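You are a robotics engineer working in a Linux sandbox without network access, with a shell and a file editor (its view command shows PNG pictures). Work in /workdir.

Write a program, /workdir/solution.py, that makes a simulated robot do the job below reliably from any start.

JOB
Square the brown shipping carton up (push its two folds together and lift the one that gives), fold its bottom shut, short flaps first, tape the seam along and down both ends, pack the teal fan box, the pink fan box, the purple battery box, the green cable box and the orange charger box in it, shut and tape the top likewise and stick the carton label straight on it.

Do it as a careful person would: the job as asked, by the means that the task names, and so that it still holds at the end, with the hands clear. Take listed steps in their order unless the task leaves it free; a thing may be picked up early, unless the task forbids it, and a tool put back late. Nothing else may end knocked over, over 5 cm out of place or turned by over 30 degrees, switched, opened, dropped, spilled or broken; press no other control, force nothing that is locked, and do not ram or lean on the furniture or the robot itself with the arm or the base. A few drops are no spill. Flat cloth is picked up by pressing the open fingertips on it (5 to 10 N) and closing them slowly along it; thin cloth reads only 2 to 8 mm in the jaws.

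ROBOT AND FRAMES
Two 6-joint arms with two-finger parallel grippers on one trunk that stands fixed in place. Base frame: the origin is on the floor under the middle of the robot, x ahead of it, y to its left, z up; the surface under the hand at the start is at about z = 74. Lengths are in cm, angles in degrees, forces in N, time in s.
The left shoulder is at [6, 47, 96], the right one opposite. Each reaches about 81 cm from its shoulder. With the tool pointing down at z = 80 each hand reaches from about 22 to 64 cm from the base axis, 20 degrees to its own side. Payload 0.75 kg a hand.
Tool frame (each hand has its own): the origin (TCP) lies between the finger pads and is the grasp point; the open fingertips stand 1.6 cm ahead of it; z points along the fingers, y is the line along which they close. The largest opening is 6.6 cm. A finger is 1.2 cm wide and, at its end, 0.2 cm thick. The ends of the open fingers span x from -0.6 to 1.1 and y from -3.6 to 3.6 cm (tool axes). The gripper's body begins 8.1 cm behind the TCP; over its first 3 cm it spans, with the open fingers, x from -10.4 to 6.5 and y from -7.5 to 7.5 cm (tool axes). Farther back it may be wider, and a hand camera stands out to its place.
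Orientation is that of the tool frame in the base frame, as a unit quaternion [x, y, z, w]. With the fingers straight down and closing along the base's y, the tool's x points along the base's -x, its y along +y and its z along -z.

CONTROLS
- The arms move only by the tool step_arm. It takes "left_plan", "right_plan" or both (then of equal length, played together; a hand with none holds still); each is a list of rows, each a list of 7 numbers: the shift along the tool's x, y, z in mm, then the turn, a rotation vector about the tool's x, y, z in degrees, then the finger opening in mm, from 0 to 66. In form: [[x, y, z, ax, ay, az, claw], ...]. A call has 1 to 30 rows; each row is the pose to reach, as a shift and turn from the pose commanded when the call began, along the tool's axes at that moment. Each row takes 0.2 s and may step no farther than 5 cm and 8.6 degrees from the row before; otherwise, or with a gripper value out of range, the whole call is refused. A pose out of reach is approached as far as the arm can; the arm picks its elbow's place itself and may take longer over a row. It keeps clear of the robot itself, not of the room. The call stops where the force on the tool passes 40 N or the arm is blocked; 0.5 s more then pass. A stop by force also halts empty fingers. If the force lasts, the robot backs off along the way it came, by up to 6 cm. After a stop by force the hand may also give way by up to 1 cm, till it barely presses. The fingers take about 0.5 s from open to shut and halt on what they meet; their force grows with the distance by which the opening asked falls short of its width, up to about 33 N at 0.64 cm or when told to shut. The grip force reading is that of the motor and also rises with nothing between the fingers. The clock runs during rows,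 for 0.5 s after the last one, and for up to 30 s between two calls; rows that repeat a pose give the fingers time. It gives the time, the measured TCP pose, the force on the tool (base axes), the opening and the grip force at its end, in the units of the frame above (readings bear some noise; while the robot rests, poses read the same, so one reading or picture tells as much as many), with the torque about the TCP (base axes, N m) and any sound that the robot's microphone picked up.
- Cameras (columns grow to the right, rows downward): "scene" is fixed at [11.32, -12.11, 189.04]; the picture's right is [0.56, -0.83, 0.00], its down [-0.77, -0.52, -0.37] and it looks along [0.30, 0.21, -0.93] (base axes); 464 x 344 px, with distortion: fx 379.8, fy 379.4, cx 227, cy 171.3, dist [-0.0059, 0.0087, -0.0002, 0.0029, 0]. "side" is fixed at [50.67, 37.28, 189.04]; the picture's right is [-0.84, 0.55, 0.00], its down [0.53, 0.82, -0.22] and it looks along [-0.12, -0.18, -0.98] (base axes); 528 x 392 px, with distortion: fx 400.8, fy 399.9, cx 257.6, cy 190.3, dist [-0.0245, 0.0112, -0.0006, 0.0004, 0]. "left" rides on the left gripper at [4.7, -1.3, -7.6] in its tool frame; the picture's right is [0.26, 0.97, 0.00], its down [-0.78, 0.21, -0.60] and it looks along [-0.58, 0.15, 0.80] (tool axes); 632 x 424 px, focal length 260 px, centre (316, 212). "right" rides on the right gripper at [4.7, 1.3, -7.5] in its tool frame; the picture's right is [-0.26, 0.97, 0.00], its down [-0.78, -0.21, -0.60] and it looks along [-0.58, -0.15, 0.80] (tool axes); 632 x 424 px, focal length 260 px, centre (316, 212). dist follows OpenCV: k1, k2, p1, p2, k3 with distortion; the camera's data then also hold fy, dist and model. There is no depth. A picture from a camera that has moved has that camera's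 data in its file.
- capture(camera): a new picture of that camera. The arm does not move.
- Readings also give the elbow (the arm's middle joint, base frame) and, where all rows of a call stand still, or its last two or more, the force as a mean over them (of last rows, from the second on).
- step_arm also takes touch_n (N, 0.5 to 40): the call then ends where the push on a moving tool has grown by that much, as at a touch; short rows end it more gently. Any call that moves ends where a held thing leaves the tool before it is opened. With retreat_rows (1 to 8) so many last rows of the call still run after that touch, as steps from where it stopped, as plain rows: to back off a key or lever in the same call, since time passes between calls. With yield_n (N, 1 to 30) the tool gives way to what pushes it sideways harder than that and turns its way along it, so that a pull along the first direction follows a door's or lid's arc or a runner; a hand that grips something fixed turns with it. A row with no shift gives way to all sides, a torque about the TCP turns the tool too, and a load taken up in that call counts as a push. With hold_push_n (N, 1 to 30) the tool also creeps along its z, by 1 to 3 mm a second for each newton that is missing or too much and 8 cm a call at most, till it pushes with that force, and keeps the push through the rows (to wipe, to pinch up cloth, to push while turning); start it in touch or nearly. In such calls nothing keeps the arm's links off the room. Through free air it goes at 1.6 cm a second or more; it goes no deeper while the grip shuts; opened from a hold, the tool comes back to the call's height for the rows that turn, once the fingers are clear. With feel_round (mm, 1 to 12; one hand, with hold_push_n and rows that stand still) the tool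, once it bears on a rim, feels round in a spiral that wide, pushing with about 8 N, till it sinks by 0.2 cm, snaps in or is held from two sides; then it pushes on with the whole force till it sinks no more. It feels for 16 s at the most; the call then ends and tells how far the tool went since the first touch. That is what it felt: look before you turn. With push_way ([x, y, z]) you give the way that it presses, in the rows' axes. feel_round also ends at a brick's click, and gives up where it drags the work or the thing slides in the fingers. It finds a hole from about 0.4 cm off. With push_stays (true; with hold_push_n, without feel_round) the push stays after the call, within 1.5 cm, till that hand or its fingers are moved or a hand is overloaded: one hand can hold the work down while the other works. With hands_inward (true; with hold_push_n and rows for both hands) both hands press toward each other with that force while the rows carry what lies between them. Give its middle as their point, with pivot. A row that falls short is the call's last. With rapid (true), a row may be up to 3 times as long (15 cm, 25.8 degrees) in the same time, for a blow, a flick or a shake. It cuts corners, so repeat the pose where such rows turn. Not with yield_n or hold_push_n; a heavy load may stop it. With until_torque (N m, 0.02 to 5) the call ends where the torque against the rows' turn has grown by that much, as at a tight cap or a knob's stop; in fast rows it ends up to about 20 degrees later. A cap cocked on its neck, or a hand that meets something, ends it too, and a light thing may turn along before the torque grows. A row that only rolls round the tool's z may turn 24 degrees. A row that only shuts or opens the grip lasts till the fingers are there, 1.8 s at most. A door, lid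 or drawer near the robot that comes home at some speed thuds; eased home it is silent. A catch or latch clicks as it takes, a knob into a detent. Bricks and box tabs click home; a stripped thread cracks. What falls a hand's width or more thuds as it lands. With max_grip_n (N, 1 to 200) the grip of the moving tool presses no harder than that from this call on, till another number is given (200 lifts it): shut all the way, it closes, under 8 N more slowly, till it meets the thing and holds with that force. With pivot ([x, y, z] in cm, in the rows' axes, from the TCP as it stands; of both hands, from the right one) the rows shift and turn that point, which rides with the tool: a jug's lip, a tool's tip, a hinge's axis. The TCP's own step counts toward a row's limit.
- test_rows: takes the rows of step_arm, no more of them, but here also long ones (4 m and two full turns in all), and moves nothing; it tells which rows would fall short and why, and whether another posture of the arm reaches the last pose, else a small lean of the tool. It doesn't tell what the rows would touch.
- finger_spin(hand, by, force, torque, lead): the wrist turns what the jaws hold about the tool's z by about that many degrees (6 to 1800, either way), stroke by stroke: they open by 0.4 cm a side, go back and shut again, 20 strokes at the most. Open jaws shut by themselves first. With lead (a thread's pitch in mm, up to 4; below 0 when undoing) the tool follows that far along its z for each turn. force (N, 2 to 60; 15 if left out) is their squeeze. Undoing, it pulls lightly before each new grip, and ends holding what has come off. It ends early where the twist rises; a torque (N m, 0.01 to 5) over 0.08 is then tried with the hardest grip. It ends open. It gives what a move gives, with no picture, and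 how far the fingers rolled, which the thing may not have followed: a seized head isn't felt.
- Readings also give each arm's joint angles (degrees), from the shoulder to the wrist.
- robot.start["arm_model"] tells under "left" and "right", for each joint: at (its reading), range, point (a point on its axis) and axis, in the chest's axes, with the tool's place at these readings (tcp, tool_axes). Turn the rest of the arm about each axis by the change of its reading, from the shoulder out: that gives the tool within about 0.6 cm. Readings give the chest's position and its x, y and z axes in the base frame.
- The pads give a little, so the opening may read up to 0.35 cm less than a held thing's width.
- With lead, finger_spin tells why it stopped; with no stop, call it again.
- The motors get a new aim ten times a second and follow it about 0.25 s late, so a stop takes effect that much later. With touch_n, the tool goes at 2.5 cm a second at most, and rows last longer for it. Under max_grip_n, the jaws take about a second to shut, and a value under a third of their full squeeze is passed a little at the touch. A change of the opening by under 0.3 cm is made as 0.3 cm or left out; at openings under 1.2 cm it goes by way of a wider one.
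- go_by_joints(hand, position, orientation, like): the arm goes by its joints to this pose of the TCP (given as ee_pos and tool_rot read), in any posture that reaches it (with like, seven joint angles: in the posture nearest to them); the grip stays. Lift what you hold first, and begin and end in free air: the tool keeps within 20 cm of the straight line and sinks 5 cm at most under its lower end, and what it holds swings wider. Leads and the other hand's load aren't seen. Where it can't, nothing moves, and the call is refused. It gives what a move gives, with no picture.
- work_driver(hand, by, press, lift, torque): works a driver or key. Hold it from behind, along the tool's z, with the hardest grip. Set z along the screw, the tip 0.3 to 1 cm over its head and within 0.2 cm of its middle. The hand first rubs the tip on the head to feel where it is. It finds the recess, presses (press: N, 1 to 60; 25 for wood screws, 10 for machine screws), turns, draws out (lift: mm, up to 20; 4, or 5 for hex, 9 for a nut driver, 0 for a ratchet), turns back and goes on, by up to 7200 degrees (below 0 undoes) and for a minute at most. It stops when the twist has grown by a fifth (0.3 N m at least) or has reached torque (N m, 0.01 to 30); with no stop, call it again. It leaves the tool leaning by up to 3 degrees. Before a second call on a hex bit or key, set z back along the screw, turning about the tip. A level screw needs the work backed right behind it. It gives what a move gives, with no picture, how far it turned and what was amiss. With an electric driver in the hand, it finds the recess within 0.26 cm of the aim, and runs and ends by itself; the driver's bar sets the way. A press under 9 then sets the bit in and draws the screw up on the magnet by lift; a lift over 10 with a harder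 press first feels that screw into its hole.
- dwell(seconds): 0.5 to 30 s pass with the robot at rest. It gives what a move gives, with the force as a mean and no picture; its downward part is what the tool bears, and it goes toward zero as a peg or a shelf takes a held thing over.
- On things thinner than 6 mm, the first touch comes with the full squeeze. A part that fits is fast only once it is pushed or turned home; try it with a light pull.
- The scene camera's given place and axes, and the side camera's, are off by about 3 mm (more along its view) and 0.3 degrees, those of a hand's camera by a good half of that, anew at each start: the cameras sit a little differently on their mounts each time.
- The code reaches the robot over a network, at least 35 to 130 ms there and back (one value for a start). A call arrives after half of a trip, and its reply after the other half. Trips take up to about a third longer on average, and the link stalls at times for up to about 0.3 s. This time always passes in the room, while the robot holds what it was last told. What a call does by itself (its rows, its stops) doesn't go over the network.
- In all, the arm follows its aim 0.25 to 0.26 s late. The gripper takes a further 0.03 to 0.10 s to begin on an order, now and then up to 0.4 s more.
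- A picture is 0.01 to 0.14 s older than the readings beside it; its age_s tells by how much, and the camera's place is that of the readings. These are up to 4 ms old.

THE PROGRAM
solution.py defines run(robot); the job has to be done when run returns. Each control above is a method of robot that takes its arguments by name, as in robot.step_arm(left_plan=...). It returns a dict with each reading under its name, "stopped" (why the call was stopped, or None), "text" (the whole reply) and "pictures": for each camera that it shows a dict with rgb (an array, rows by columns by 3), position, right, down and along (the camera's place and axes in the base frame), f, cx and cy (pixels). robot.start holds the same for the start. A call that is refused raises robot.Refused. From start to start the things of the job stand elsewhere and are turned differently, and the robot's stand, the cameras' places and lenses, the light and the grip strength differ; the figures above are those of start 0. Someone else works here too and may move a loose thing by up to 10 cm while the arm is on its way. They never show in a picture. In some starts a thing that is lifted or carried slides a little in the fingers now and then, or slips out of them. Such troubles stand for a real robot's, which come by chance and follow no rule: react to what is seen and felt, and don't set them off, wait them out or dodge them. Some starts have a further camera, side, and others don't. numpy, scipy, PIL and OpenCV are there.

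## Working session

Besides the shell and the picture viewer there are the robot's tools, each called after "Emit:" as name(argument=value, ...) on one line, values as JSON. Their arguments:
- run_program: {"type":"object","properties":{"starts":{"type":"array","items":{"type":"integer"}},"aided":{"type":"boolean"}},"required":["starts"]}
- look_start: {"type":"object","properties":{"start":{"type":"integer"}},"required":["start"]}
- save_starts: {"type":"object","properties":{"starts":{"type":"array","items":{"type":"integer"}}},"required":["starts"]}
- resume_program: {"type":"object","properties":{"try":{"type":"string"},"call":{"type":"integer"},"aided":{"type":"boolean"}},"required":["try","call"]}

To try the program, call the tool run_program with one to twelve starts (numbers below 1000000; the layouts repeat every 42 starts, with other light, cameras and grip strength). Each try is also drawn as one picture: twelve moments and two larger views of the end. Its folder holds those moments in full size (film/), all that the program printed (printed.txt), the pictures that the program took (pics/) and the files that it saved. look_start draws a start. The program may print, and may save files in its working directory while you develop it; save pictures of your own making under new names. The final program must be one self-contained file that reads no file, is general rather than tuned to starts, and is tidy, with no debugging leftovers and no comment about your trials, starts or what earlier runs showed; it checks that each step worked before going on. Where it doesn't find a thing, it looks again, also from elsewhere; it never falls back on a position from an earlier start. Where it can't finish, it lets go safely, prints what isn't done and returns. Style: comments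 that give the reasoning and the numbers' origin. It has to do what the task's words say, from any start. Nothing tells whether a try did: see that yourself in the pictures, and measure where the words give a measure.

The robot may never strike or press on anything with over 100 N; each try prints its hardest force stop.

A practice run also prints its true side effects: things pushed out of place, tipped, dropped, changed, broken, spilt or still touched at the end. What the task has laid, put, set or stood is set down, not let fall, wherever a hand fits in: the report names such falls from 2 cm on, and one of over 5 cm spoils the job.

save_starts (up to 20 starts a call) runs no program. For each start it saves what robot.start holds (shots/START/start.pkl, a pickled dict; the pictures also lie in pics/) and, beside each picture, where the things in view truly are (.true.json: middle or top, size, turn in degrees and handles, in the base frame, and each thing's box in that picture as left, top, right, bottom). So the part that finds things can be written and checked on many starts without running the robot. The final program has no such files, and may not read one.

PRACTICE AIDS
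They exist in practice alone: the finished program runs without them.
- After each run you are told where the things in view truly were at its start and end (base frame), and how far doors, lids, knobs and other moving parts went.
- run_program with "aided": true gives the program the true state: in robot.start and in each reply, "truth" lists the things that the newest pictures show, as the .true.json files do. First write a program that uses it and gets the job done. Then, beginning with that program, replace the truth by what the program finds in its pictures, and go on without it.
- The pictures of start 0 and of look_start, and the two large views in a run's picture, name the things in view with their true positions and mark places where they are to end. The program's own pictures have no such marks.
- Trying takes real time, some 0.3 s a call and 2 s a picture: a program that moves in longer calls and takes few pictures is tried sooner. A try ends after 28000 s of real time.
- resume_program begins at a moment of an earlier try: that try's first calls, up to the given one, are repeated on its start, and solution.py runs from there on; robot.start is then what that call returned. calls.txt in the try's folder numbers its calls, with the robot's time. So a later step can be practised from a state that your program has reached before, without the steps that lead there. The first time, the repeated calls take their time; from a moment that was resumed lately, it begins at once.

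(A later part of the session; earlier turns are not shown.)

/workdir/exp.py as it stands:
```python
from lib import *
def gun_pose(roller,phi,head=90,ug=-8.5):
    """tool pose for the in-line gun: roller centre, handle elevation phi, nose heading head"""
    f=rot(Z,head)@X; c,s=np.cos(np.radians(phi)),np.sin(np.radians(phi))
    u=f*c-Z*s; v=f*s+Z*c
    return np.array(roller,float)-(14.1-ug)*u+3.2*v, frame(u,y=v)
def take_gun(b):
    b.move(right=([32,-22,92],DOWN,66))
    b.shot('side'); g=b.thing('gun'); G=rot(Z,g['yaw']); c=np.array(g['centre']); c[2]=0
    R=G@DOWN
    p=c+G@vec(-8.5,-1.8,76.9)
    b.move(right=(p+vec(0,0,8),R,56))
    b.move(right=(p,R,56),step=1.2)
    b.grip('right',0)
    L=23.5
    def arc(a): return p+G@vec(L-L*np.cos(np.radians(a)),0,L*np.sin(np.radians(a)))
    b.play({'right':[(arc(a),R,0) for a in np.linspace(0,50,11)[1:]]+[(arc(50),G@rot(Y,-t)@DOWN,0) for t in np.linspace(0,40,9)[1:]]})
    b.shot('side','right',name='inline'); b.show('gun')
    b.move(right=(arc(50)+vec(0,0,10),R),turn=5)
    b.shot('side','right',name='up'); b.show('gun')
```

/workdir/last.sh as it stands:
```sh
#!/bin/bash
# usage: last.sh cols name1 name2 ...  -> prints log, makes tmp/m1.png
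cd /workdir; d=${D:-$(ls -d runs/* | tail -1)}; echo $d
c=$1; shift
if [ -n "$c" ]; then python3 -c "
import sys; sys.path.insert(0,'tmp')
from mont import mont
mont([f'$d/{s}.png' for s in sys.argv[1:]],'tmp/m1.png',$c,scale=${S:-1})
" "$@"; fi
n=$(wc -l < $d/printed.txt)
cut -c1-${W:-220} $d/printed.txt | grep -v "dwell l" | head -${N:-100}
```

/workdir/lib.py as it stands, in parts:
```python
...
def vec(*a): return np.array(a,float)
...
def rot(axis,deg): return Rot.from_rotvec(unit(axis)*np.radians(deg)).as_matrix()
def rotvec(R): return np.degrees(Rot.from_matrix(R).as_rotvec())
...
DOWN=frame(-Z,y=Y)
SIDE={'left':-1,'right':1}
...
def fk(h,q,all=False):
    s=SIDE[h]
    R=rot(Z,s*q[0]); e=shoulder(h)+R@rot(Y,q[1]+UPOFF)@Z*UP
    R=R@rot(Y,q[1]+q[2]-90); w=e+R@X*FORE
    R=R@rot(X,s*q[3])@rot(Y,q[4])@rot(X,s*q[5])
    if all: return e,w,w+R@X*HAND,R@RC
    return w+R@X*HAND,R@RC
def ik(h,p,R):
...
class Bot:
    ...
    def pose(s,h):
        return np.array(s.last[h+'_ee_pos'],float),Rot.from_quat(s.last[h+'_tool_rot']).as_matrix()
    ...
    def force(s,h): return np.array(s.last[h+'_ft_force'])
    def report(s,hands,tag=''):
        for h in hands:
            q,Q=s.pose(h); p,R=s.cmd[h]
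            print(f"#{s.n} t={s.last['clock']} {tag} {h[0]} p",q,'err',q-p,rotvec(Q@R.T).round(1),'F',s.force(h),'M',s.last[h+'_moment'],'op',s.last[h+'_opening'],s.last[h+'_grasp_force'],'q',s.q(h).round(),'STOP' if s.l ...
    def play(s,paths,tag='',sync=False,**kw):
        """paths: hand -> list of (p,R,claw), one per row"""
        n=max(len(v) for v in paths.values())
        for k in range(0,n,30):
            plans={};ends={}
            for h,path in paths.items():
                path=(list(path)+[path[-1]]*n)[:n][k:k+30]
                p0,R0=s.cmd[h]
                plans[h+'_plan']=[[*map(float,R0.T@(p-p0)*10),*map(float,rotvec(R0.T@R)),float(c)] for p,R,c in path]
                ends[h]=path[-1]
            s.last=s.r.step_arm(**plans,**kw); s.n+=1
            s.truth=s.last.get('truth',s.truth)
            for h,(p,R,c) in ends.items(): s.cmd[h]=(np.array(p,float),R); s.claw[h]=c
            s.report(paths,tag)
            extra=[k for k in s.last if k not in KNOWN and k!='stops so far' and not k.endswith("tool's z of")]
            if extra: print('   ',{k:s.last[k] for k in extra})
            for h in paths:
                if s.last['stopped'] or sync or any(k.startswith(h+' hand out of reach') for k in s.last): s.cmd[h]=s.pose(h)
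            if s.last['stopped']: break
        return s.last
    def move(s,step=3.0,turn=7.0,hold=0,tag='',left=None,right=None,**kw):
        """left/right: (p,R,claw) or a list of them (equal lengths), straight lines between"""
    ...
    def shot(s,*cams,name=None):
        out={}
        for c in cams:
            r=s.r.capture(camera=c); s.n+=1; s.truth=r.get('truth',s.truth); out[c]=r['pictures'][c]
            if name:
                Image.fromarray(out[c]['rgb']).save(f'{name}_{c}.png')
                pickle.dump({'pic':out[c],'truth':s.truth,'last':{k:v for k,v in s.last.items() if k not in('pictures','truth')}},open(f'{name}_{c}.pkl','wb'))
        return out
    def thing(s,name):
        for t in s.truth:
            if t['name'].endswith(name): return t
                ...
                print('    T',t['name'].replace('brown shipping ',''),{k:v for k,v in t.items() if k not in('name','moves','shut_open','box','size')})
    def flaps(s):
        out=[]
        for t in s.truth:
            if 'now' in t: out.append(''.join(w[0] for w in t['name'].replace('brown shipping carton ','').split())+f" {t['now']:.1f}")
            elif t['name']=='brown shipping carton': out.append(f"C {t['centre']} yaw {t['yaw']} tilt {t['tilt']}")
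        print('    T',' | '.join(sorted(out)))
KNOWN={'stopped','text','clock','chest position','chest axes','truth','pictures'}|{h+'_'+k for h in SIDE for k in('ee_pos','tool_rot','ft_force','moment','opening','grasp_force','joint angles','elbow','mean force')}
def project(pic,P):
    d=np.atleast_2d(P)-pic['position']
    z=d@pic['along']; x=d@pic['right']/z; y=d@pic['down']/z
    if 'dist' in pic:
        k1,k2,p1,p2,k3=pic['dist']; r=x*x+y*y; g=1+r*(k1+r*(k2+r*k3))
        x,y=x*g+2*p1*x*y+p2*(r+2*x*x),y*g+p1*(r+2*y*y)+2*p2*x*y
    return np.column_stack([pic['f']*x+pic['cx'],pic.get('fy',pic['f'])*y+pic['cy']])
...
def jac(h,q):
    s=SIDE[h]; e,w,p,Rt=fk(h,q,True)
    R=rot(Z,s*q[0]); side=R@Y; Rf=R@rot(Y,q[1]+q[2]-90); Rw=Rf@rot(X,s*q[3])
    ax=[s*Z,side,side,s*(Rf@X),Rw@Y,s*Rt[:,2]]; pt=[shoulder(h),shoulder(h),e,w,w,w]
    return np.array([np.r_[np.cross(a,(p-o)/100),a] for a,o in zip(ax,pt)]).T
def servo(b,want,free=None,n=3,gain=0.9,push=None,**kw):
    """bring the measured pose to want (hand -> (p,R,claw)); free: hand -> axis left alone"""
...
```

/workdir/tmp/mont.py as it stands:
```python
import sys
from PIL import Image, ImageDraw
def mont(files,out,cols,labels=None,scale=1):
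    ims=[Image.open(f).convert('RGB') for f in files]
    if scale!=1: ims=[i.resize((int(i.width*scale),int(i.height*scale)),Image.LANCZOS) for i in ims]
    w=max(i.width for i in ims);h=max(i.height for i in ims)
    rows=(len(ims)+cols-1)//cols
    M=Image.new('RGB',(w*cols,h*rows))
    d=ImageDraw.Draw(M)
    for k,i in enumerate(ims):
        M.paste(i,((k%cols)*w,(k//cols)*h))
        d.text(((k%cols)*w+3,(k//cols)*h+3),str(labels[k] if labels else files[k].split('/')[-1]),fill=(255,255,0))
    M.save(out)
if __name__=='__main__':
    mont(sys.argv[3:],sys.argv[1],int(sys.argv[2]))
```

```bash
cd /workdir; S=0.8 ./last.sh 3 b_left b_right b_side sq_left sq_right sq_side
```

```text
runs/013_start13
{'name': 'brown shipping carton', 'centre': [31.7, 21.4, 74.2], 'size': [25.0, 10.1, 0.4], 'yaw': -85.0, 'tilt': 0, 'foot_top_z': [74.0, 74.3]}
#1 t=1.8  l p [ 32.12  36.13 100.34] err [0.12 0.13 0.34] [-0.  -0.3 -0.2] F [ 0.1 -0.3  1.5] M [0.05, 0.09, 0.01] op 0.0 22.7 q [ 23. -13. 115.  -0.  78.  22.] 
#1 t=1.8  r p [ 31.91 -14.02  94.66] err [-0.09 -0.02 -0.34] [-0.5  0.3 -0.2] F [ 3.1  4.6 -0.7] M [-0.1, 0.03, 0.02] op 0.0 25.4 q [52. 15. 92.  0. 73. 52.] 
#2 t=3.7  l p [30.76 36.35 82.04] err [0.35 0.25 0.51] [ 0.3 -0.8 -0.5] F [2.1 0.  2.3] M [-0.07, 0.06, -0.08] op 0.0 22.9 q [  0.   6. 145.  55.  40. -42.] 
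#2 t=3.7  r p [ 34.57 -11.36  82.12] err [-0.02  0.27  0.59] [ 0.8 -0.3  0.3] F [ 1.  -0.7  1.6] M [-0.04, 0.11, 0.07] op 0.0 25.3 q [ 40.  25. 112.  52.  34.  -7.] 
#3 t=6.0  l p [30.61 36.24 75.8 ] err [0.2  0.14 1.47] [-0.5 -1.1 -0.1] F [-1.   0.2  0.3] M [-0.11, 0.04, 0.02] op 0.0 0.0 q [  0.  21. 145.  76.  34. -67.] STOP
#3 t=6.0  r p [ 34.28 -11.61  75.  ] err [-0.31  0.02  0.67] [ 0.3  0.6 -0.4] F [ 1.2  0.5 -2.5] M [0.03, -0.12, -0.06] op 0.0 25.2 q [ 40.  35. 112.  65.  29. -22.] STOP
    {'stopped in row 9 (left hand)': 'the force on the tool passed its limit at 46 N (the readings are from after the stop); the commanded pose is now the measured one'}
table {'left': np.float64(0.27351342691842717), 'right': np.float64(-0.52648657308157)}
    T C [31.7, 21.4, 74.2] yaw -85.0 tilt 0 | bw 178.0 | lbf 0.0 | ltf 0.0 | lw 2.0 | rbf -0.0 | rtf -0.0 | rw 2.0
#7 t=7.3  l p [30.05 35.92 75.74] err [-0.4   0.22 -0.41] [-0.   1.   0.3] F [-0.5  0.2 -2.8] M [0.0, -0.02, 0.06] op 0.0 0.0 q [  1.  21. 145.  73.  33. -62.] 
#7 t=7.3  r p [ 34.17 -11.42  75.53] err [-0.37 -0.39 -0.42] [-0.6  0.7  0.1] F [ 0.8  0.8 -3.2] M [0.02, 0.06, 0.0] op 0.0 25.4 q [ 41.  34. 112.  61.  29. -18.] 
#8 t=8.3  l p [30.21 35.71 75.95] err [-0.6   0.21 -0.57] [0.  1.5 0.1] F [-0.4  0.  -2.8] M [0.01, 0.03, -0.04] op 0.0 0.1 q [  2.  21. 145.  73.  33. -62.] 
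#8 t=8.3  r p [ 34.54 -11.11  75.87] err [-0.33 -0.43 -0.46] [-0.7  0.6  0.4] F [ 0.3  0.5 -2.4] M [-0.04, -0.01, 0.03] op 0.0 24.9 q [ 41.  34. 111.  61.  29. -18.] 
#9 t=9.1  l p [30.49 35.7  76.21] err [-0.53  0.21 -0.49] [-0.1  1.3  0.2] F [-1.2 -0.1 -2.5] M [-0.04, 0.01, 0.03] op 0.0 0.0 q [  2.  20. 145.  74.  33. -62.] 
#9 t=9.1  r p [ 34.64 -11.01  75.98] err [-0.23 -0.4  -0.42] [-0.8  0.5  0.6] F [-0.4 -0.5 -3.1] M [0.03, -0.02, -0.02] op 0.0 24.8 q [ 41.  34. 111.  61.  29. -18.] 
#10 t=9.8  l p [30.55 35.65 76.26] err [-0.44  0.16 -0.38] [-0.1  1.3  0.3] F [ 0.5  0.8 -1.9] M [-0.05, 0.0, -0.06] op 0.0 0.0 q [  2.  20. 145.  74.  33. -63.] 
#10 t=9.8  r p [ 34.67 -10.95  76.06] err [-0.1  -0.33 -0.31] [-0.7  0.6  0.5] F [ 2.7  2.1 -3.7] M [0.04, 0.1, 0.13] op 0.0 25.8 q [ 41.  34. 111.  62.  29. -18.] 
#11 t=10.6  l p [30.62 35.63 76.27] err [-0.28  0.1  -0.28] [-0.3  0.9  0.3] F [ 0.4 -0.3 -1.9] M [-0.1, 0.02, -0.07] op 0.0 0.1 q [  2.  20. 145.  74.  33. -63.] 
#11 t=10.6  r p [ 34.65 -10.77  76.15] err [-0.   -0.07 -0.12] [-0.3  0.5  0.3] F [ 4.2  2.5 -3.8] M [-0.01, 0.1, 0.08] op 0.0 25.2 q [ 41.  34. 111.  62.  29. -18.] 
want [30.45 35.7  76.15] [ 34.54 -11.03  75.95]
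#12 t=11.9  l p [30.58 34.85 76.19] err [-0.25  0.24 -0.25] [-0.1  0.5  0.3] F [ 0.7  0.3 -1.4] M [-0.09, 0.01, -0.05] op 0.0 0.0 q [  4.  20. 145.  76.  32. -63.] 
#12 t=11.9  r p [34.39 -9.97 76.39] err [-0.06 -0.2   0.3 ] [0.2 0.1 0.3] F [-0.5 -1.2 -0.2] M [0.07, 0.13, 0.01] op 0.0 24.9 q [ 42.  34. 110.  62.  29. -17.] 
    T C [31.7, 21.4, 74.2] yaw -85.0 tilt 0 | btf 0.0 | bw 178.0 | lbf 0.0 | ltf 0.0 | lw 2.0 | rbf -0.0 | rtf -0.0 | rw 2.0
#16 t=13.7  l p [30.61 34.37 76.22] err [-0.21  0.26 -0.18] [0.1 0.3 0.2] F [-2.2  1.3  0.8] M [0.06, -0.02, 0.05] op 0.0 0.1 q [  5.  20. 145.  76.  32. -62.] 
#16 t=13.7  r p [34.52 -9.31 76.47] err [ 0.06 -0.05  0.77] [ 0.6 -0.4  0.3] F [-2.4 -2.3  1.7] M [0.06, 0.13, 0.08] op 0.0 24.9 q [ 43.  34. 109.  60.  29. -15.] 
    T C [31.7, 21.4, 74.2] yaw -85.0 tilt 0 | btf 0.0 | bw 178.0 | lbf 0.0 | ltf 0.0 | lw 2.0 | rbf -0.0 | rtf -0.0 | rw 2.0
#18 t=14.9  l p [30.7  33.99 76.23] err [-0.12  0.38 -0.11] [-0.   0.4  0.4] F [-2.   1.1  1.1] M [0.11, -0.02, 0.03] op 0.0 0.1 q [  6.  20. 144.  76.  32. -61.] 
#18 t=14.9  r p [34.41 -8.92 76.03] err [ 0.12 -0.14  0.8 ] [ 0.6 -0.6  0.1] F [-3.4 -2.7  1.3] M [0.0, 0.15, 0.06] op 0.0 24.8 q [ 43.  35. 108.  60.  29. -13.] 
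    T C [31.7, 21.4, 74.4] yaw -85.0 tilt 1 | btf 0.0 | bw 178.0 | lbf 0.0 | ltf 0.0 | lw 2.0 | rbf -0.0 | rtf -0.0 | rw 2.0
#20 t=16.1  l p [30.5  33.32 76.06] err [-0.28  0.22 -0.21] [0.2 0.5 0.2] F [-2.8  1.4  0.2] M [-0.11, 0.06, -0.04] op 0.0 0.0 q [  8.  20. 144.  77.  32. -61.] 
#20 t=16.1  r p [34.27 -8.48 76.3 ] err [ 0.07 -0.2   0.51] [ 0.3 -0.3  0.3] F [-2.9 -1.7 -0.2] M [0.0, -0.1, -0.09] op 0.0 25.0 q [ 44.  35. 107.  57.  29. -10.] 
    T C [31.6, 20.8, 74.3] yaw -85.0 tilt 0 | btf 0.0 | bw 178.0 | lbf 0.0 | ltf 0.0 | lw 2.0 | rbf -0.0 | rtf -0.0 | rw 2.0
#22 t=17.4  l p [30.74 32.83 76.16] err [-0.22  0.22 -0.19] [0.3 0.5 0. ] F [-3.   0.6  0.8] M [0.05, -0.04, 0.05] op 0.0 0.0 q [  9.  20. 144.  78.  32. -60.] 
#22 t=17.4  r p [33.91 -8.21 76.3 ] err [-0.28 -0.43 -0.43] [-0.7  0.5  0.3] F [ 0.   0.5 -3. ] M [-0.04, 0.01, -0.02] op 0.0 24.9 q [ 44.  35. 106.  55.  30.  -8.] 
    T C [31.8, 20.3, 74.3] yaw -85.0 tilt 1 | btf 0.0 | bw 178.0 | lbf 0.0 | ltf 0.0 | lw 2.0 | rbf -0.0 | rtf -0.0 | rw 2.0
#24 t=18.8  l p [30.72 32.39 76.21] err [-0.25  0.28 -0.13] [ 0.3  0.6 -0.1] F [-2.2  1.6  1.6] M [-0.06, 0.05, -0.1] op 0.0 0.1 q [ 10.  20. 144.  79.  32. -60.] 
#24 t=18.8  r p [34.32 -7.56 77.81] err [-0.17 -0.31 -0.41] [-0.7  0.5  0.2] F [ 1.4  1.1 -4.4] M [0.06, 0.08, 0.03] op 0.0 24.8 q [ 45.  34. 106.  54.  30.  -6.] 
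    T C [31.8, 19.8, 74.3] yaw -85.0 tilt 1 | btf 0.0 | bw 178.0 | lbf 0.0 | ltf 0.0 | lw 2.0 | rbf -0.0 | rtf -0.0 | rw 2.0
#26 t=19.8  l p [30.82 31.91 76.19] err [-0.21  0.29 -0.09] [ 0.2  0.5 -0.2] F [-2.2  0.7  1. ] M [-0.03, 0.03, -0.07] op 0.0 0.1 q [ 11.  21. 144.  79.  31. -60.] 
#26 t=19.8  r p [34.15 -7.18 77.96] err [-0.22 -0.42 -0.38] [-0.7  0.6  0.4] F [ 1.   0.3 -2.6] M [-0.01, 0.0, 0.03] op 0.0 24.9 q [ 45.  34. 105.  54.  30.  -5.] 
    T C [31.9, 19.3, 74.3] yaw -85.0 tilt 0 | bbf 0.0 | btf 0.0 | bw 178.0 | ltf 0.0 | lw 2.0 | rbf -0.0 | rtf -0.0 | rw 2.0
#28 t=20.8  l p [30.85 31.41 76.18] err [-0.19  0.29 -0.07] [ 0.1  0.5 -0.2] F [-3.3  0.9  2.7] M [-0.1, 0.05, -0.05] op 0.0 0.0 q [ 12.  21. 143.  80.  31. -59.] 
#28 t=20.8  r p [34.27 -6.57 78.34] err [-0.1  -0.31  0.  ] [-0.2  0.3  0.6] F [-0.9 -1.4 -0.2] M [0.01, 0.05, 0.0] op 0.0 24.5 q [ 46.  34. 104.  53.  30.  -4.] 
    T C [31.9, 18.9, 74.2] yaw -85.0 tilt 0 | bbf 0.0 | btf 0.0 | bw 178.0 | ltf 0.0 | lw 2.0 | rbf -0.0 | rtf -0.0 | rw 2.0
#30 t=22.1  l p [30.94 31.04 76.21] err [-0.12  0.42 -0.01] [-0.1  0.4 -0. ] F [-1.2  2.3  3.4] M [-0.1, 0.09, -0.08] op 0.0 0.0 q [ 13.  21. 143.  81.  31. -59.] 
#30 t=22.1  r p [34.18 -5.9  78.58] err [-0.04 -0.13  0.6 ] [ 0.3 -0.3  0.2] F [-1.3 -2.7  1.8] M [0.01, 0.14, 0.13] op 0.0 25.1 q [ 46.  34. 104.  53.  30.  -2.] 
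    T C [32.0, 18.6, 74.2] yaw -85.0 tilt 0 | bbf 0.0 | btf 0.0 | bw 178.0 | ltf 0.0 | lw 2.0 | rbf -0.0 | rtf -0.0 | rw 2.0
#32 t=23.3  l p [31.03 30.61 76.18] err [0.   0.5  0.01] [-0.1  0.5  0.8] F [-2.9  3.9  6.3] M [-0.1, 0.07, -0.04] op 0.0 0.5 q [ 14.  21. 143.  82.  30. -58.] 
#32 t=23.3  r p [34.24 -5.39 78.16] err [ 0.15 -0.11  0.74] [ 0.3 -0.7 -0. ] F [-2.5 -2.9  1.1] M [0.03, -0.08, -0.13] op 0.0 25.6 q [ 47.  35. 102.  51.  30.  -1.] 
    T C [32.1, 18.1, 74.2] yaw -85.0 tilt 0 | bbf 0.0 | btf 0.0 | bw 178.0 | ltf 0.0 | lw 2.0 | rbf -0.0 | rtf -0.0 | rw 2.0
#34 t=24.3  l p [31.09 30.11 76.2 ] err [0.14 0.51 0.06] [0.1 0.3 1.1] F [-2.3  5.8  9.7] M [-0.09, 0.07, -0.08] op 0.0 0.2 q [ 15.  21. 142.  82.  30. -57.] 
#34 t=24.3  r p [33.98 -4.87 77.87] err [ 0.11 -0.07  0.64] [ 0.2 -0.8  0.1] F [-3.5 -3.2  1.7] M [0.01, -0.12, -0.11] op 0.0 24.5 q [ 48.  36. 101.  51.  30.   0.] 
    T C [32.1, 17.7, 74.2] yaw -85.0 tilt 0 | bbf 0.0 | btf 0.0 | bw 178.0 | ltf 0.0 | lw 2.0 | rbf -0.0 | rtf -0.0 | rw 2.0
#36 t=25.3  l p [31.11 29.74 76.18] err [0.25 0.65 0.08] [0.  0.2 1.3] F [-3.   5.7 12.2] M [-0.04, 0.11, -0.08] op 0.0 0.6 q [ 16.  21. 142.  83.  30. -58.] 
#36 t=25.3  r p [33.94 -4.48 77.94] err [ 0.09 -0.18  0.64] [ 0.4 -0.5  0.4] F [-3.1 -2.6  1.2] M [0.01, -0.15, -0.05] op 0.0 25.4 q [ 48.  36. 100.  51.  31.   1.] 
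    T C [32.1, 17.2, 74.2] yaw -85.0 tilt 0 | bbf 0.0 | btf 0.0 | bw 178.0 | ltf 0.0 | lw 2.0 | rbf -0.0 | rtf -0.0 | rw 2.0
#38 t=26.3  l p [31.04 29.14 76.17] err [0.26 0.56 0.1 ] [-0.1 -0.2  1.2] F [-1.6  5.6  9.7] M [-0.1, 0.08, -0.11] op 0.0 0.3 q [ 17.  21. 142.  84.  30. -58.] 
#38 t=26.3  r p [33.76 -4.03 77.96] err [-0.06 -0.23  0.65] [ 0.1 -0.2  0.5] F [-1.8 -2.7  1.1] M [0.0, 0.13, 0.06] op 0.0 25.0 q [ 48.  36. 100.  50.  31.   3.] 
    T C [32.1, 16.7, 74.2] yaw -85.0 tilt 0 | bbf 0.0 | btf 0.0 | bw 178.0 | ltf 0.0 | lw 2.0 | rbf -0.0 | rtf -0.0 | rw 2.0
#40 t=27.3  l p [30.97 28.66 76.18] err [0.17 0.58 0.13] [-0.2 -0.1  1.3] F [-3.7  5.3 10.4] M [-0.04, 0.06, -0.07] op 0.0 0.4 q [ 18.  21. 142.  84.  30. -56.] 
#40 t=27.3  r p [33.95 -3.49 78.06] err [ 0.02 -0.2   0.76] [ 0.  -0.3  0.6] F [-1.  -3.1  3.2] M [0.01, 0.11, 0.07] op 0.0 25.1 q [49. 37. 99. 49. 30.  4.] 
    T C [32.1, 16.2, 74.2] yaw -85.0 tilt 0 | bbf 0.0 | btf 0.0 | bw 178.0 | ltf 0.0 | lw 2.0 | rbf -0.0 | rtf -0.0 | rw 2.0
#42 t=28.4  l p [31.05 28.23 76.12] err [0.12 0.64 0.1 ] [-0.1  0.1  1.1] F [-3.9  6.7 13.8] M [-0.12, 0.14, -0.12] op 0.03 0.4 q [ 19.  22. 141.  83.  29. -55.] 
#42 t=28.4  r p [33.8  -2.96 78.  ] err [-0.02 -0.17  0.8 ] [ 0.1 -0.3  0.5] F [-2.3 -3.5  1.6] M [0.05, 0.09, 0.03] op 0.0 25.1 q [49. 37. 98. 49. 30.  5.] 
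    T C [32.2, 15.7, 74.2] yaw -85.0 tilt 0 | bbf 0.0 | btf 0.0 | bw 178.0 | ltf 0.0 | lw 2.0 | rbf -0.0 | rtf -0.0 | rw 2.0
```

View /workdir/tmp/m1.png

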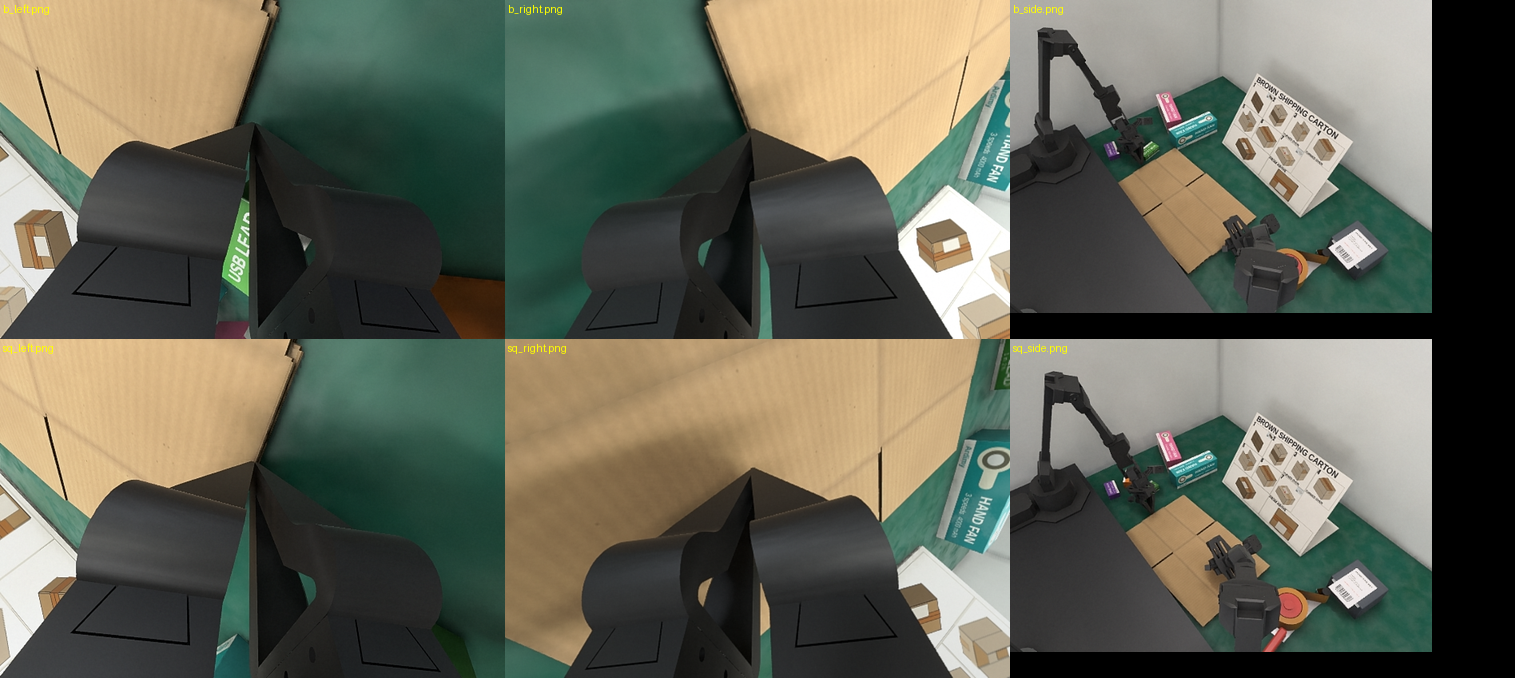

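```bash
cd /workdir; python3 - <<'E'
s=open('lib.py').read()
a=s.index("    def report(s,hands,tag=''):"); b=s.index("    def play(s,paths")
s=s[:a]+'''    quiet=False
    def report(s,hands,tag=''):
        if s.quiet and not s.last['stopped']: return
        f=lambda v,n=1:' '.join(f'{x:.{n}f}' for x in v)
        out=f"#{s.n} {tag}"
        for h in hands:
            q,Q=s.pose(h); p,R=s.cmd[h]
            out+=f" {h[0].upper()} p[{f(q)}] e[{f(q-p)}] r[{f(rotvec(Q@R.T),0)}] F[{f(s.force(h),0)}] op {s.last[h+'_opening']:.1f}/{s.last[h+'_grasp_force']:.0f}"
        print(out+(' STOP' if s.last['stopped'] else ''))
'''+s[b:]
s=s.replace("if extra: print('   ',{k:s.last[k] for k in extra})","if extra: print('   ',{k:str(s.last[k])[:90] for k in extra})")
a=s.index("    def flaps(s):"); b=s.index("KNOWN=")
s=s[:a]+'''    def flaps(s):
        out=[]
        for t in s.truth:
            if 'now' in t:
                k=''.join(w[0] for w in t['name'].replace('brown shipping carton ','').split())
                if abs(t['now'])>0.05: out.append(k+f" {t['now']:.1f}")
            elif t['name']=='brown shipping carton': out.append(f"C {t['centre']} {t['yaw']:.0f}/{t['tilt']}")
        print('    T',' '.join(sorted(out)))
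    def angle(s):
        for n in ('left wall','right wall','back wall'):
            w=s.thing(n)
            if w: return 180-w['now'] if n[0]=='b' else w['now']
'''+s[b:]
open('lib.py','w').write(s)
E
sed -i 's/ | grep -v "dwell l"//' last.sh
cat > solution.py <<'E'
import sys
sys.path.insert(0,'/workdir')
from exp import *
def run(robot):
    b=Bot(robot)
    c={'centre':[31.7,21.4,74.2],'yaw':-85}
    C=rot(Z,c['yaw']+90); o=vec(*c['centre'][:2],74)
    def P(x,y,z): return o+C@vec(x,y,z)
    def hand(h,y,z,tilt,x=0):
        s=SIDE[h]
        R=C@rot(X,s*tilt)@DOWN
        return P(x,y,z)-1.8*R[:,2],R,0
    T=12
    b.quiet=True
    b.move(right=([32,-14,95],DOWN,0),left=([32,36,100],DOWN,0))
    b.move(right=hand('right',-32.2,6,T),left=hand('left',13.8,6,T))
    b.move(right=hand('right',-32.2,-0.8,T),left=hand('left',13.8,-0.4,T),step=1.0,hold=2)
    z0={h:b.pose(h)[0][2]-hand(h,0,0,T)[0][2] for h in SIDE}
    print('table',z0)
    ey=C@Y
    want={'right':hand('right',-30.0,z0['right'],T),'left':hand('left',12.0,z0['left'],T)}
    b.quiet=False
    b.move(**want,step=0.4)
    b.shot('scene','left','right',name='b'); b.flaps()
    for k in range(16):
        if k>=2: want['right']=hand('right',-30.3,z0['right']+min(1.5,(k-1)*0.5),T)
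        want['left'][0][2]=b.pose('left')[0][2]+np.clip((b.force('left')[2]-3)*0.03,-0.1,0.3)
        fl=b.force('left')@ey
        servo(b,want,n=1,free={'right':ey},push={'right':ey*0.6},hold=1,gain=0.8)
        b.shot('scene'); b.flaps()
        w=b.angle()
        if b.last['stopped'] or (w and w>12): break
    b.shot('side','scene','left','right',name='sq')
E
```

```text
(no output)
```

Emit:
run_program(starts=[13], aided=true)

```text
start 13: the program ran to its end; ended at 22 s after 31 calls; force stops 0; side effects: none; picture: runs/014_start13/film.png
truly, at the start (base frame, cm): brown shipping carton middle [31.7, 21.4, 74.2], turned -85.0 degrees; teal fan box middle [54.3, 35.9, 77.3], turned 176.0 degrees; brown shipping carton inside top [27.3, 21.0, 83.3], turned -85.0 degrees; pink fan box middle [52.5, 50.7, 77.3], turned -108.0 degrees; purple battery box middle [24.6, 47.3, 75.2], turned 79.0 degrees; green cable box middle [35.6, 38.8, 75.2], turned -166.0 degrees; orange charger box middle [32.9, 48.0, 75.7], turned -128.0 degrees; carton label middle [59.6, -34.6, 81.5], turned -96.0 degrees; brown shipping carton back wall middle [33.1, 3.4, 75.2], turned to 178.0 degrees (shut 90.0, open 0.0); brown shipping carton back bottom flap middle [23.5, 2.7, 75.2], turned to 0.0 degrees (shut 90.0, open 0.0); brown shipping carton right wall middle [33.4, -0.1, 74.5], turned to 2.0 degrees (shut 90.0, open 0.0); brown shipping carton right bottom flap middle [24.2, -0.8, 74.5], turned to -0.0 degrees (shut 90.0, open 0.0); brown shipping carton back top flap middle [42.7, 4.2, 75.2], turned to 0.0 degrees (shut 90.0, open 0.0); brown shipping carton right top flap middle [42.6, 0.7, 74.5], turned to -0.0 degrees (shut 90.0, open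 0.0); brown shipping carton front bottom flap middle [22.1, 20.6, 74.2], turned to 0.0 degrees (shut 90.0, open 0.0); brown shipping carton left wall middle [31.4, 24.9, 74.9], turned to 2.0 degrees (shut 90.0, open 0.0)
truly, at the end (base frame, cm): brown shipping carton middle [31.8, 21.4, 74.2], turned -85.0 degrees; teal fan box middle [54.3, 35.9, 77.3], turned 176.0 degrees; brown shipping carton inside top [27.3, 21.0, 83.3], turned -85.0 degrees; pink fan box middle [52.5, 50.7, 77.3], turned -108.0 degrees; purple battery box middle [24.6, 47.3, 75.2], turned 79.0 degrees; green cable box middle [35.6, 38.8, 75.2], turned -166.0 degrees; orange charger box middle [32.9, 48.0, 75.7], turned -128.0 degrees; carton label middle [59.6, -34.6, 81.5], turned -96.0 degrees; brown shipping carton left wall middle [31.4, 24.9, 74.9], turned to 2.0 degrees (shut 90.0, open 0.0); brown shipping carton right wall middle [33.7, 0.0, 74.5], turned to 2.0 degrees (shut 90.0, open 0.0); brown shipping carton left top flap middle [40.6, 25.7, 74.9], turned to 0.0 degrees (shut 90.0, open 0.0); brown shipping carton right top flap middle [42.9, 0.8, 74.5], turned to -0.0 degrees (shut 90.0, open 0.0); brown shipping carton back wall middle [33.4, 3.5, 75.2], turned to 178.0 degrees (shut 90.0, open 0.0); brown shipping carton left bottom flap middle [22.2, 24.1, 74.9], turned to 0.0 degrees (shut 90.0, open 0.0); brown shipping carton right bottom flap middle [24.5, -0.8, 74.5], turned to -0.0 degrees (shut 90.0, open 0.0); brown shipping carton back top flap middle [43.0, 4.4, 75.2], turned to 0.0 degrees (shut 90.0, open 0.0)
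truly, parts that move: brown shipping carton back wall turns from 90 (shut) to 0 (open) degrees: 178 at the start, 175 to 178 on the way, 178 at the end; brown shipping carton back bottom flap turns from 90 (shut) to 0 (open) degrees: 0 at the start, 0 to 0 on the way, 0 at the end; brown shipping carton right wall turns from 90 (shut) to 0 (open) degrees: 2 at the start, 2 to 5 on the way, 2 at the end; brown shipping carton right bottom flap turns from 90 (shut) to 0 (open) degrees: -0 at the start, -0 to -0 on the way, -0 at the end; brown shipping carton back top flap turns from 90 (shut) to 0 (open) degrees: 0 at the start, 0 to 0 on the way, 0 at the end; brown shipping carton right top flap turns from 90 (shut) to 0 (open) degrees: -0 at the start, -0 to -0 on the way, -0 at the end; brown shipping carton front bottom flap turns from 90 (shut) to 0 (open) degrees: 0 at the start, 0 to 0 on the way, 0 at the end; brown shipping carton left wall turns from 90 (shut) to 0 (open) degrees: 2 at the start, 2 to 5 on the way, 2 at the end
table {'left': np.float64(-0.09066568132084285), 'right': np.float64(-0.2106656813208474)}
#4  L p[30.7 34.1 75.8] e[0.1 0.4 0.1] r[0 -0 0] F[-3 2 0] op 0.0/23 R p[34.5 -9.0 75.9] e[0.1 -0.2 0.4] r[1 -0 -0] F[-3 -5 1] op 0.0/25
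    T C [31.7, 21.5, 74.2] -85/0 bw 178.0 lw 2.0 rw 2.0
#8  L p[30.8 34.1 75.8] e[0.3 0.6 0.2] r[0 -0 0] F[-3 8 6] op 0.0/23 R p[34.6 -9.0 75.8] e[0.4 -0.8 0.5] r[0 0 -0] F[-6 -11 7] op 0.0/25
    T C [31.7, 21.5, 74.3] -85/0 bw 178.0 lw 2.0 rw 2.0
#10  L p[30.7 34.1 75.8] e[0.3 1.0 0.1] r[0 -0 1] F[-4 10 8] op 0.0/23 R p[34.8 -9.0 75.7] e[0.9 -1.3 0.6] r[-0 0 -0] F[-7 -19 15] op 0.0/26
    T C [31.7, 21.5, 74.3] -85/0 bw 178.0 lw 2.0 rw 2.0
#12  L p[30.7 34.1 75.8] e[0.4 1.3 -0.0] r[1 -0 1] F[-4 11 8] op 0.0/22 R p[35.0 -8.9 75.8] e[1.4 -1.8 0.4] r[-1 0 -1] F[-4 -18 14] op 0.0/24
    T C [31.7, 21.5, 74.3] -85/0 bw 178.0 lw 2.0 rw 2.0
#14  L p[30.7 34.1 75.8] e[0.4 1.6 -0.1] r[1 -0 1] F[-2 16 2] op 0.0/22 R p[35.0 -8.9 75.8] e[2.0 -2.4 -0.2] r[-1 0 -2] F[-0 -17 4] op 0.0/25
    T C [31.7, 21.5, 74.3] -85/0 bw 178.0 lw 2.0 rw 2.0
#16  L p[30.7 34.1 75.8] e[0.5 1.9 -0.1] r[1 -0 1] F[-0 15 1] op 0.0/22 R p[34.8 -9.0 75.8] e[2.4 -3.0 -1.2] r[-2 1 -3] F[5 -12 -2] op 0.0/25
    T C [31.7, 21.5, 74.3] -85/0 bw 178.0 lw 2.0 rw 2.0
#18  L p[30.7 34.0 75.7] e[0.6 2.1 -0.2] r[1 -0 2] F[-2 21 1] op 0.0/23 R p[34.8 -9.1 76.1] e[2.8 -3.6 -2.0] r[-3 1 -3] F[7 -16 -4] op 0.0/24
    T C [31.7, 21.4, 74.2] -85/0 bw 177.4 lw 2.7 rw 2.7
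#20  L p[30.6 34.0 75.6] e[0.6 2.4 -0.2] r[1 0 2] F[-3 23 6] op 0.0/23 R p[34.8 -9.0 76.8] e[3.1 -4.1 -2.0] r[-4 1 -3] F[6 -18 -2] op 0.0/25
    T C [31.7, 21.4, 74.2] -85/0 bw 175.1 lw 4.9 rw 4.9
#22  L p[30.7 34.0 75.6] e[0.6 2.6 -0.3] r[1 0 2] F[-4 24 6] op 0.0/23 R p[34.8 -9.0 76.8] e[3.6 -4.7 -2.2] r[-4 1 -4] F[8 -20 -3] op 0.0/25
    T C [31.7, 21.4, 74.2] -85/0 bw 175.1 lw 4.9 rw 4.9
#24  L p[30.7 34.1 75.6] e[0.7 2.9 -0.4] r[1 0 3] F[-4 26 6] op 0.0/23 R p[34.9 -9.0 76.8] e[4.0 -5.2 -2.4] r[-5 1 -4] F[5 -25 -3] op 0.0/24
    T C [31.7, 21.4, 74.2] -85/0 bw 175.0 lw 5.0 rw 5.0
#26  L p[30.7 34.0 75.6] e[0.8 3.1 -0.4] r[1 0 3] F[0 -0 0] op 0.0/23 R p[34.8 -9.0 76.9] e[4.4 -5.8 -2.5] r[-5 1 -4] F[-2 -3 0] op 0.0/25 STOP
    {'stopped in row 3 (right hand)': 'the arm was blocked (hand on something outside); the commanded pose is now the measured on'}
    T C [31.8, 21.4, 74.2] -85/0 bw 178.0 lw 2.0 rw 2.0
```

```bash
cd /workdir; S=0.6 ./last.sh 3 b_left b_right b_scene sq_left sq_right sq_side
```

```text
runs/014_start13
table {'left': np.float64(-0.09066568132084285), 'right': np.float64(-0.2106656813208474)}
#4  L p[30.7 34.1 75.8] e[0.1 0.4 0.1] r[0 -0 0] F[-3 2 0] op 0.0/23 R p[34.5 -9.0 75.9] e[0.1 -0.2 0.4] r[1 -0 -0] F[-3 -5 1] op 0.0/25
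    T C [31.7, 21.5, 74.2] -85/0 bw 178.0 lw 2.0 rw 2.0
#8  L p[30.8 34.1 75.8] e[0.3 0.6 0.2] r[0 -0 0] F[-3 8 6] op 0.0/23 R p[34.6 -9.0 75.8] e[0.4 -0.8 0.5] r[0 0 -0] F[-6 -11 7] op 0.0/25
    T C [31.7, 21.5, 74.3] -85/0 bw 178.0 lw 2.0 rw 2.0
#10  L p[30.7 34.1 75.8] e[0.3 1.0 0.1] r[0 -0 1] F[-4 10 8] op 0.0/23 R p[34.8 -9.0 75.7] e[0.9 -1.3 0.6] r[-0 0 -0] F[-7 -19 15] op 0.0/26
    T C [31.7, 21.5, 74.3] -85/0 bw 178.0 lw 2.0 rw 2.0
#12  L p[30.7 34.1 75.8] e[0.4 1.3 -0.0] r[1 -0 1] F[-4 11 8] op 0.0/22 R p[35.0 -8.9 75.8] e[1.4 -1.8 0.4] r[-1 0 -1] F[-4 -18 14] op 0.0/24
    T C [31.7, 21.5, 74.3] -85/0 bw 178.0 lw 2.0 rw 2.0
#14  L p[30.7 34.1 75.8] e[0.4 1.6 -0.1] r[1 -0 1] F[-2 16 2] op 0.0/22 R p[35.0 -8.9 75.8] e[2.0 -2.4 -0.2] r[-1 0 -2] F[-0 -17 4] op 0.0/25
    T C [31.7, 21.5, 74.3] -85/0 bw 178.0 lw 2.0 rw 2.0
#16  L p[30.7 34.1 75.8] e[0.5 1.9 -0.1] r[1 -0 1] F[-0 15 1] op 0.0/22 R p[34.8 -9.0 75.8] e[2.4 -3.0 -1.2] r[-2 1 -3] F[5 -12 -2] op 0.0/25
    T C [31.7, 21.5, 74.3] -85/0 bw 178.0 lw 2.0 rw 2.0
#18  L p[30.7 34.0 75.7] e[0.6 2.1 -0.2] r[1 -0 2] F[-2 21 1] op 0.0/23 R p[34.8 -9.1 76.1] e[2.8 -3.6 -2.0] r[-3 1 -3] F[7 -16 -4] op 0.0/24
    T C [31.7, 21.4, 74.2] -85/0 bw 177.4 lw 2.7 rw 2.7
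#20  L p[30.6 34.0 75.6] e[0.6 2.4 -0.2] r[1 0 2] F[-3 23 6] op 0.0/23 R p[34.8 -9.0 76.8] e[3.1 -4.1 -2.0] r[-4 1 -3] F[6 -18 -2] op 0.0/25
    T C [31.7, 21.4, 74.2] -85/0 bw 175.1 lw 4.9 rw 4.9
#22  L p[30.7 34.0 75.6] e[0.6 2.6 -0.3] r[1 0 2] F[-4 24 6] op 0.0/23 R p[34.8 -9.0 76.8] e[3.6 -4.7 -2.2] r[-4 1 -4] F[8 -20 -3] op 0.0/25
    T C [31.7, 21.4, 74.2] -85/0 bw 175.1 lw 4.9 rw 4.9
#24  L p[30.7 34.1 75.6] e[0.7 2.9 -0.4] r[1 0 3] F[-4 26 6] op 0.0/23 R p[34.9 -9.0 76.8] e[4.0 -5.2 -2.4] r[-5 1 -4] F[5 -25 -3] op 0.0/24
    T C [31.7, 21.4, 74.2] -85/0 bw 175.0 lw 5.0 rw 5.0
#26  L p[30.7 34.0 75.6] e[0.8 3.1 -0.4] r[1 0 3] F[0 -0 0] op 0.0/23 R p[34.8 -9.0 76.9] e[4.4 -5.8 -2.5] r[-5 1 -4] F[-2 -3 0] op 0.0/25 STOP
    {'stopped in row 3 (right hand)': 'the arm was blocked (hand on something outside); the commanded pose is now the measured on'}
    T C [31.8, 21.4, 74.2] -85/0 bw 178.0 lw 2.0 rw 2.0
```

```bash
cd /workdir; python3 - <<'E'
s=open('lib.py').read()
s=s.replace("""    def report(s,hands,tag=''):
""","""    def report(s,hands,tag=''):
        with open('log.pkl','ab') as fh: pickle.dump({'n':s.n,'tag':tag,'hands':list(hands),'cmd':dict(s.cmd),'last':{k:v for k,v in s.last.items() if k not in('pictures','truth','text')}},fh)
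""")
s+='''
KP=vec(48,265,227,25,48,12)
def nearest_ik(h,p,R,like):
    c=ik(h,p,R)
    return min(c,key=lambda q:np.abs(q-like).sum()) if c else None
def loaded(h,p,R,F,like,at=None):
    """command that makes the tool stand at p,R while it pushes with F (base axes) at the point at"""
    q=nearest_ik(h,p,R,like)
    M=np.zeros(3) if at is None else np.cross((at-p)/100,F)
    return fk(h,q+np.degrees(jac(h,q).T@np.r_[F,M]/KP))
'''
open('lib.py','w').write(s)
E
cat > solution.py <<'E'
import sys
sys.path.insert(0,'/workdir')
from exp import *
def run(robot):
    b=Bot(robot)
    c={'centre':[31.7,21.4,74.2],'yaw':-85}
    C=rot(Z,c['yaw']+90); o=vec(*c['centre'][:2],74)
    def P(x,y,z): return o+C@vec(x,y,z)
    def hand(h,y,z,tilt,x=0,F=None):
        s=SIDE[h]
        R=C@rot(X,s*tilt)@DOWN
        p=P(x,y,z)-1.8*R[:,2]
        if F is not None: p,R=loaded(h,p,R,C@F,b.q(h))
        return p,R,0
    T=12
    b.quiet=True
    b.move(right=([32,-14,95],DOWN,0),left=([32,36,100],DOWN,0))
    b.move(right=hand('right',-32.2,6,T),left=hand('left',13.8,6,T))
    b.move(right=hand('right',-32.2,-0.8,T),left=hand('left',13.8,-0.4,T),step=1.0,hold=2)
    b.quiet=False
    def both(th,f,lift=0):
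        a=np.radians(th); slide=18*(1-np.cos(a))*0.8
        yl=12.7-slide; yr=yl-43.4+18*(1-np.cos(a)); 
        return dict(right=hand('right',yr,-0.3+18*(np.sin(a)-0.035),T+th*0.3,F=vec(0,f,lift)),left=hand('left',yl,-0.1,min(48,T+th*0.5),F=vec(0,-f,-2)))
    b.move(**both(2,4),step=0.4)
    b.move(**both(2,20),step=0.8,hold=1)
    b.shot('scene'); b.flaps()
    for th,f in ((6,20),(10,20),(15,16),(25,12),(40,8),(60,6),(75,5),(90,5)):
        b.move(**both(th,f,3),step=0.8,turn=3,hold=1)
        b.shot('scene','side',name=f't{th}'); b.flaps()
        if b.last['stopped']: return
    for th in (80,70,60,50,40):
        b.move(right=hand('right',12.7-14.4-25.4-18*np.cos(np.radians(th)),17,39),step=0.8,hold=1)
        b.shot('scene','side',name=f'r{th}'); b.flaps()
E
```

```text
(no output)
```

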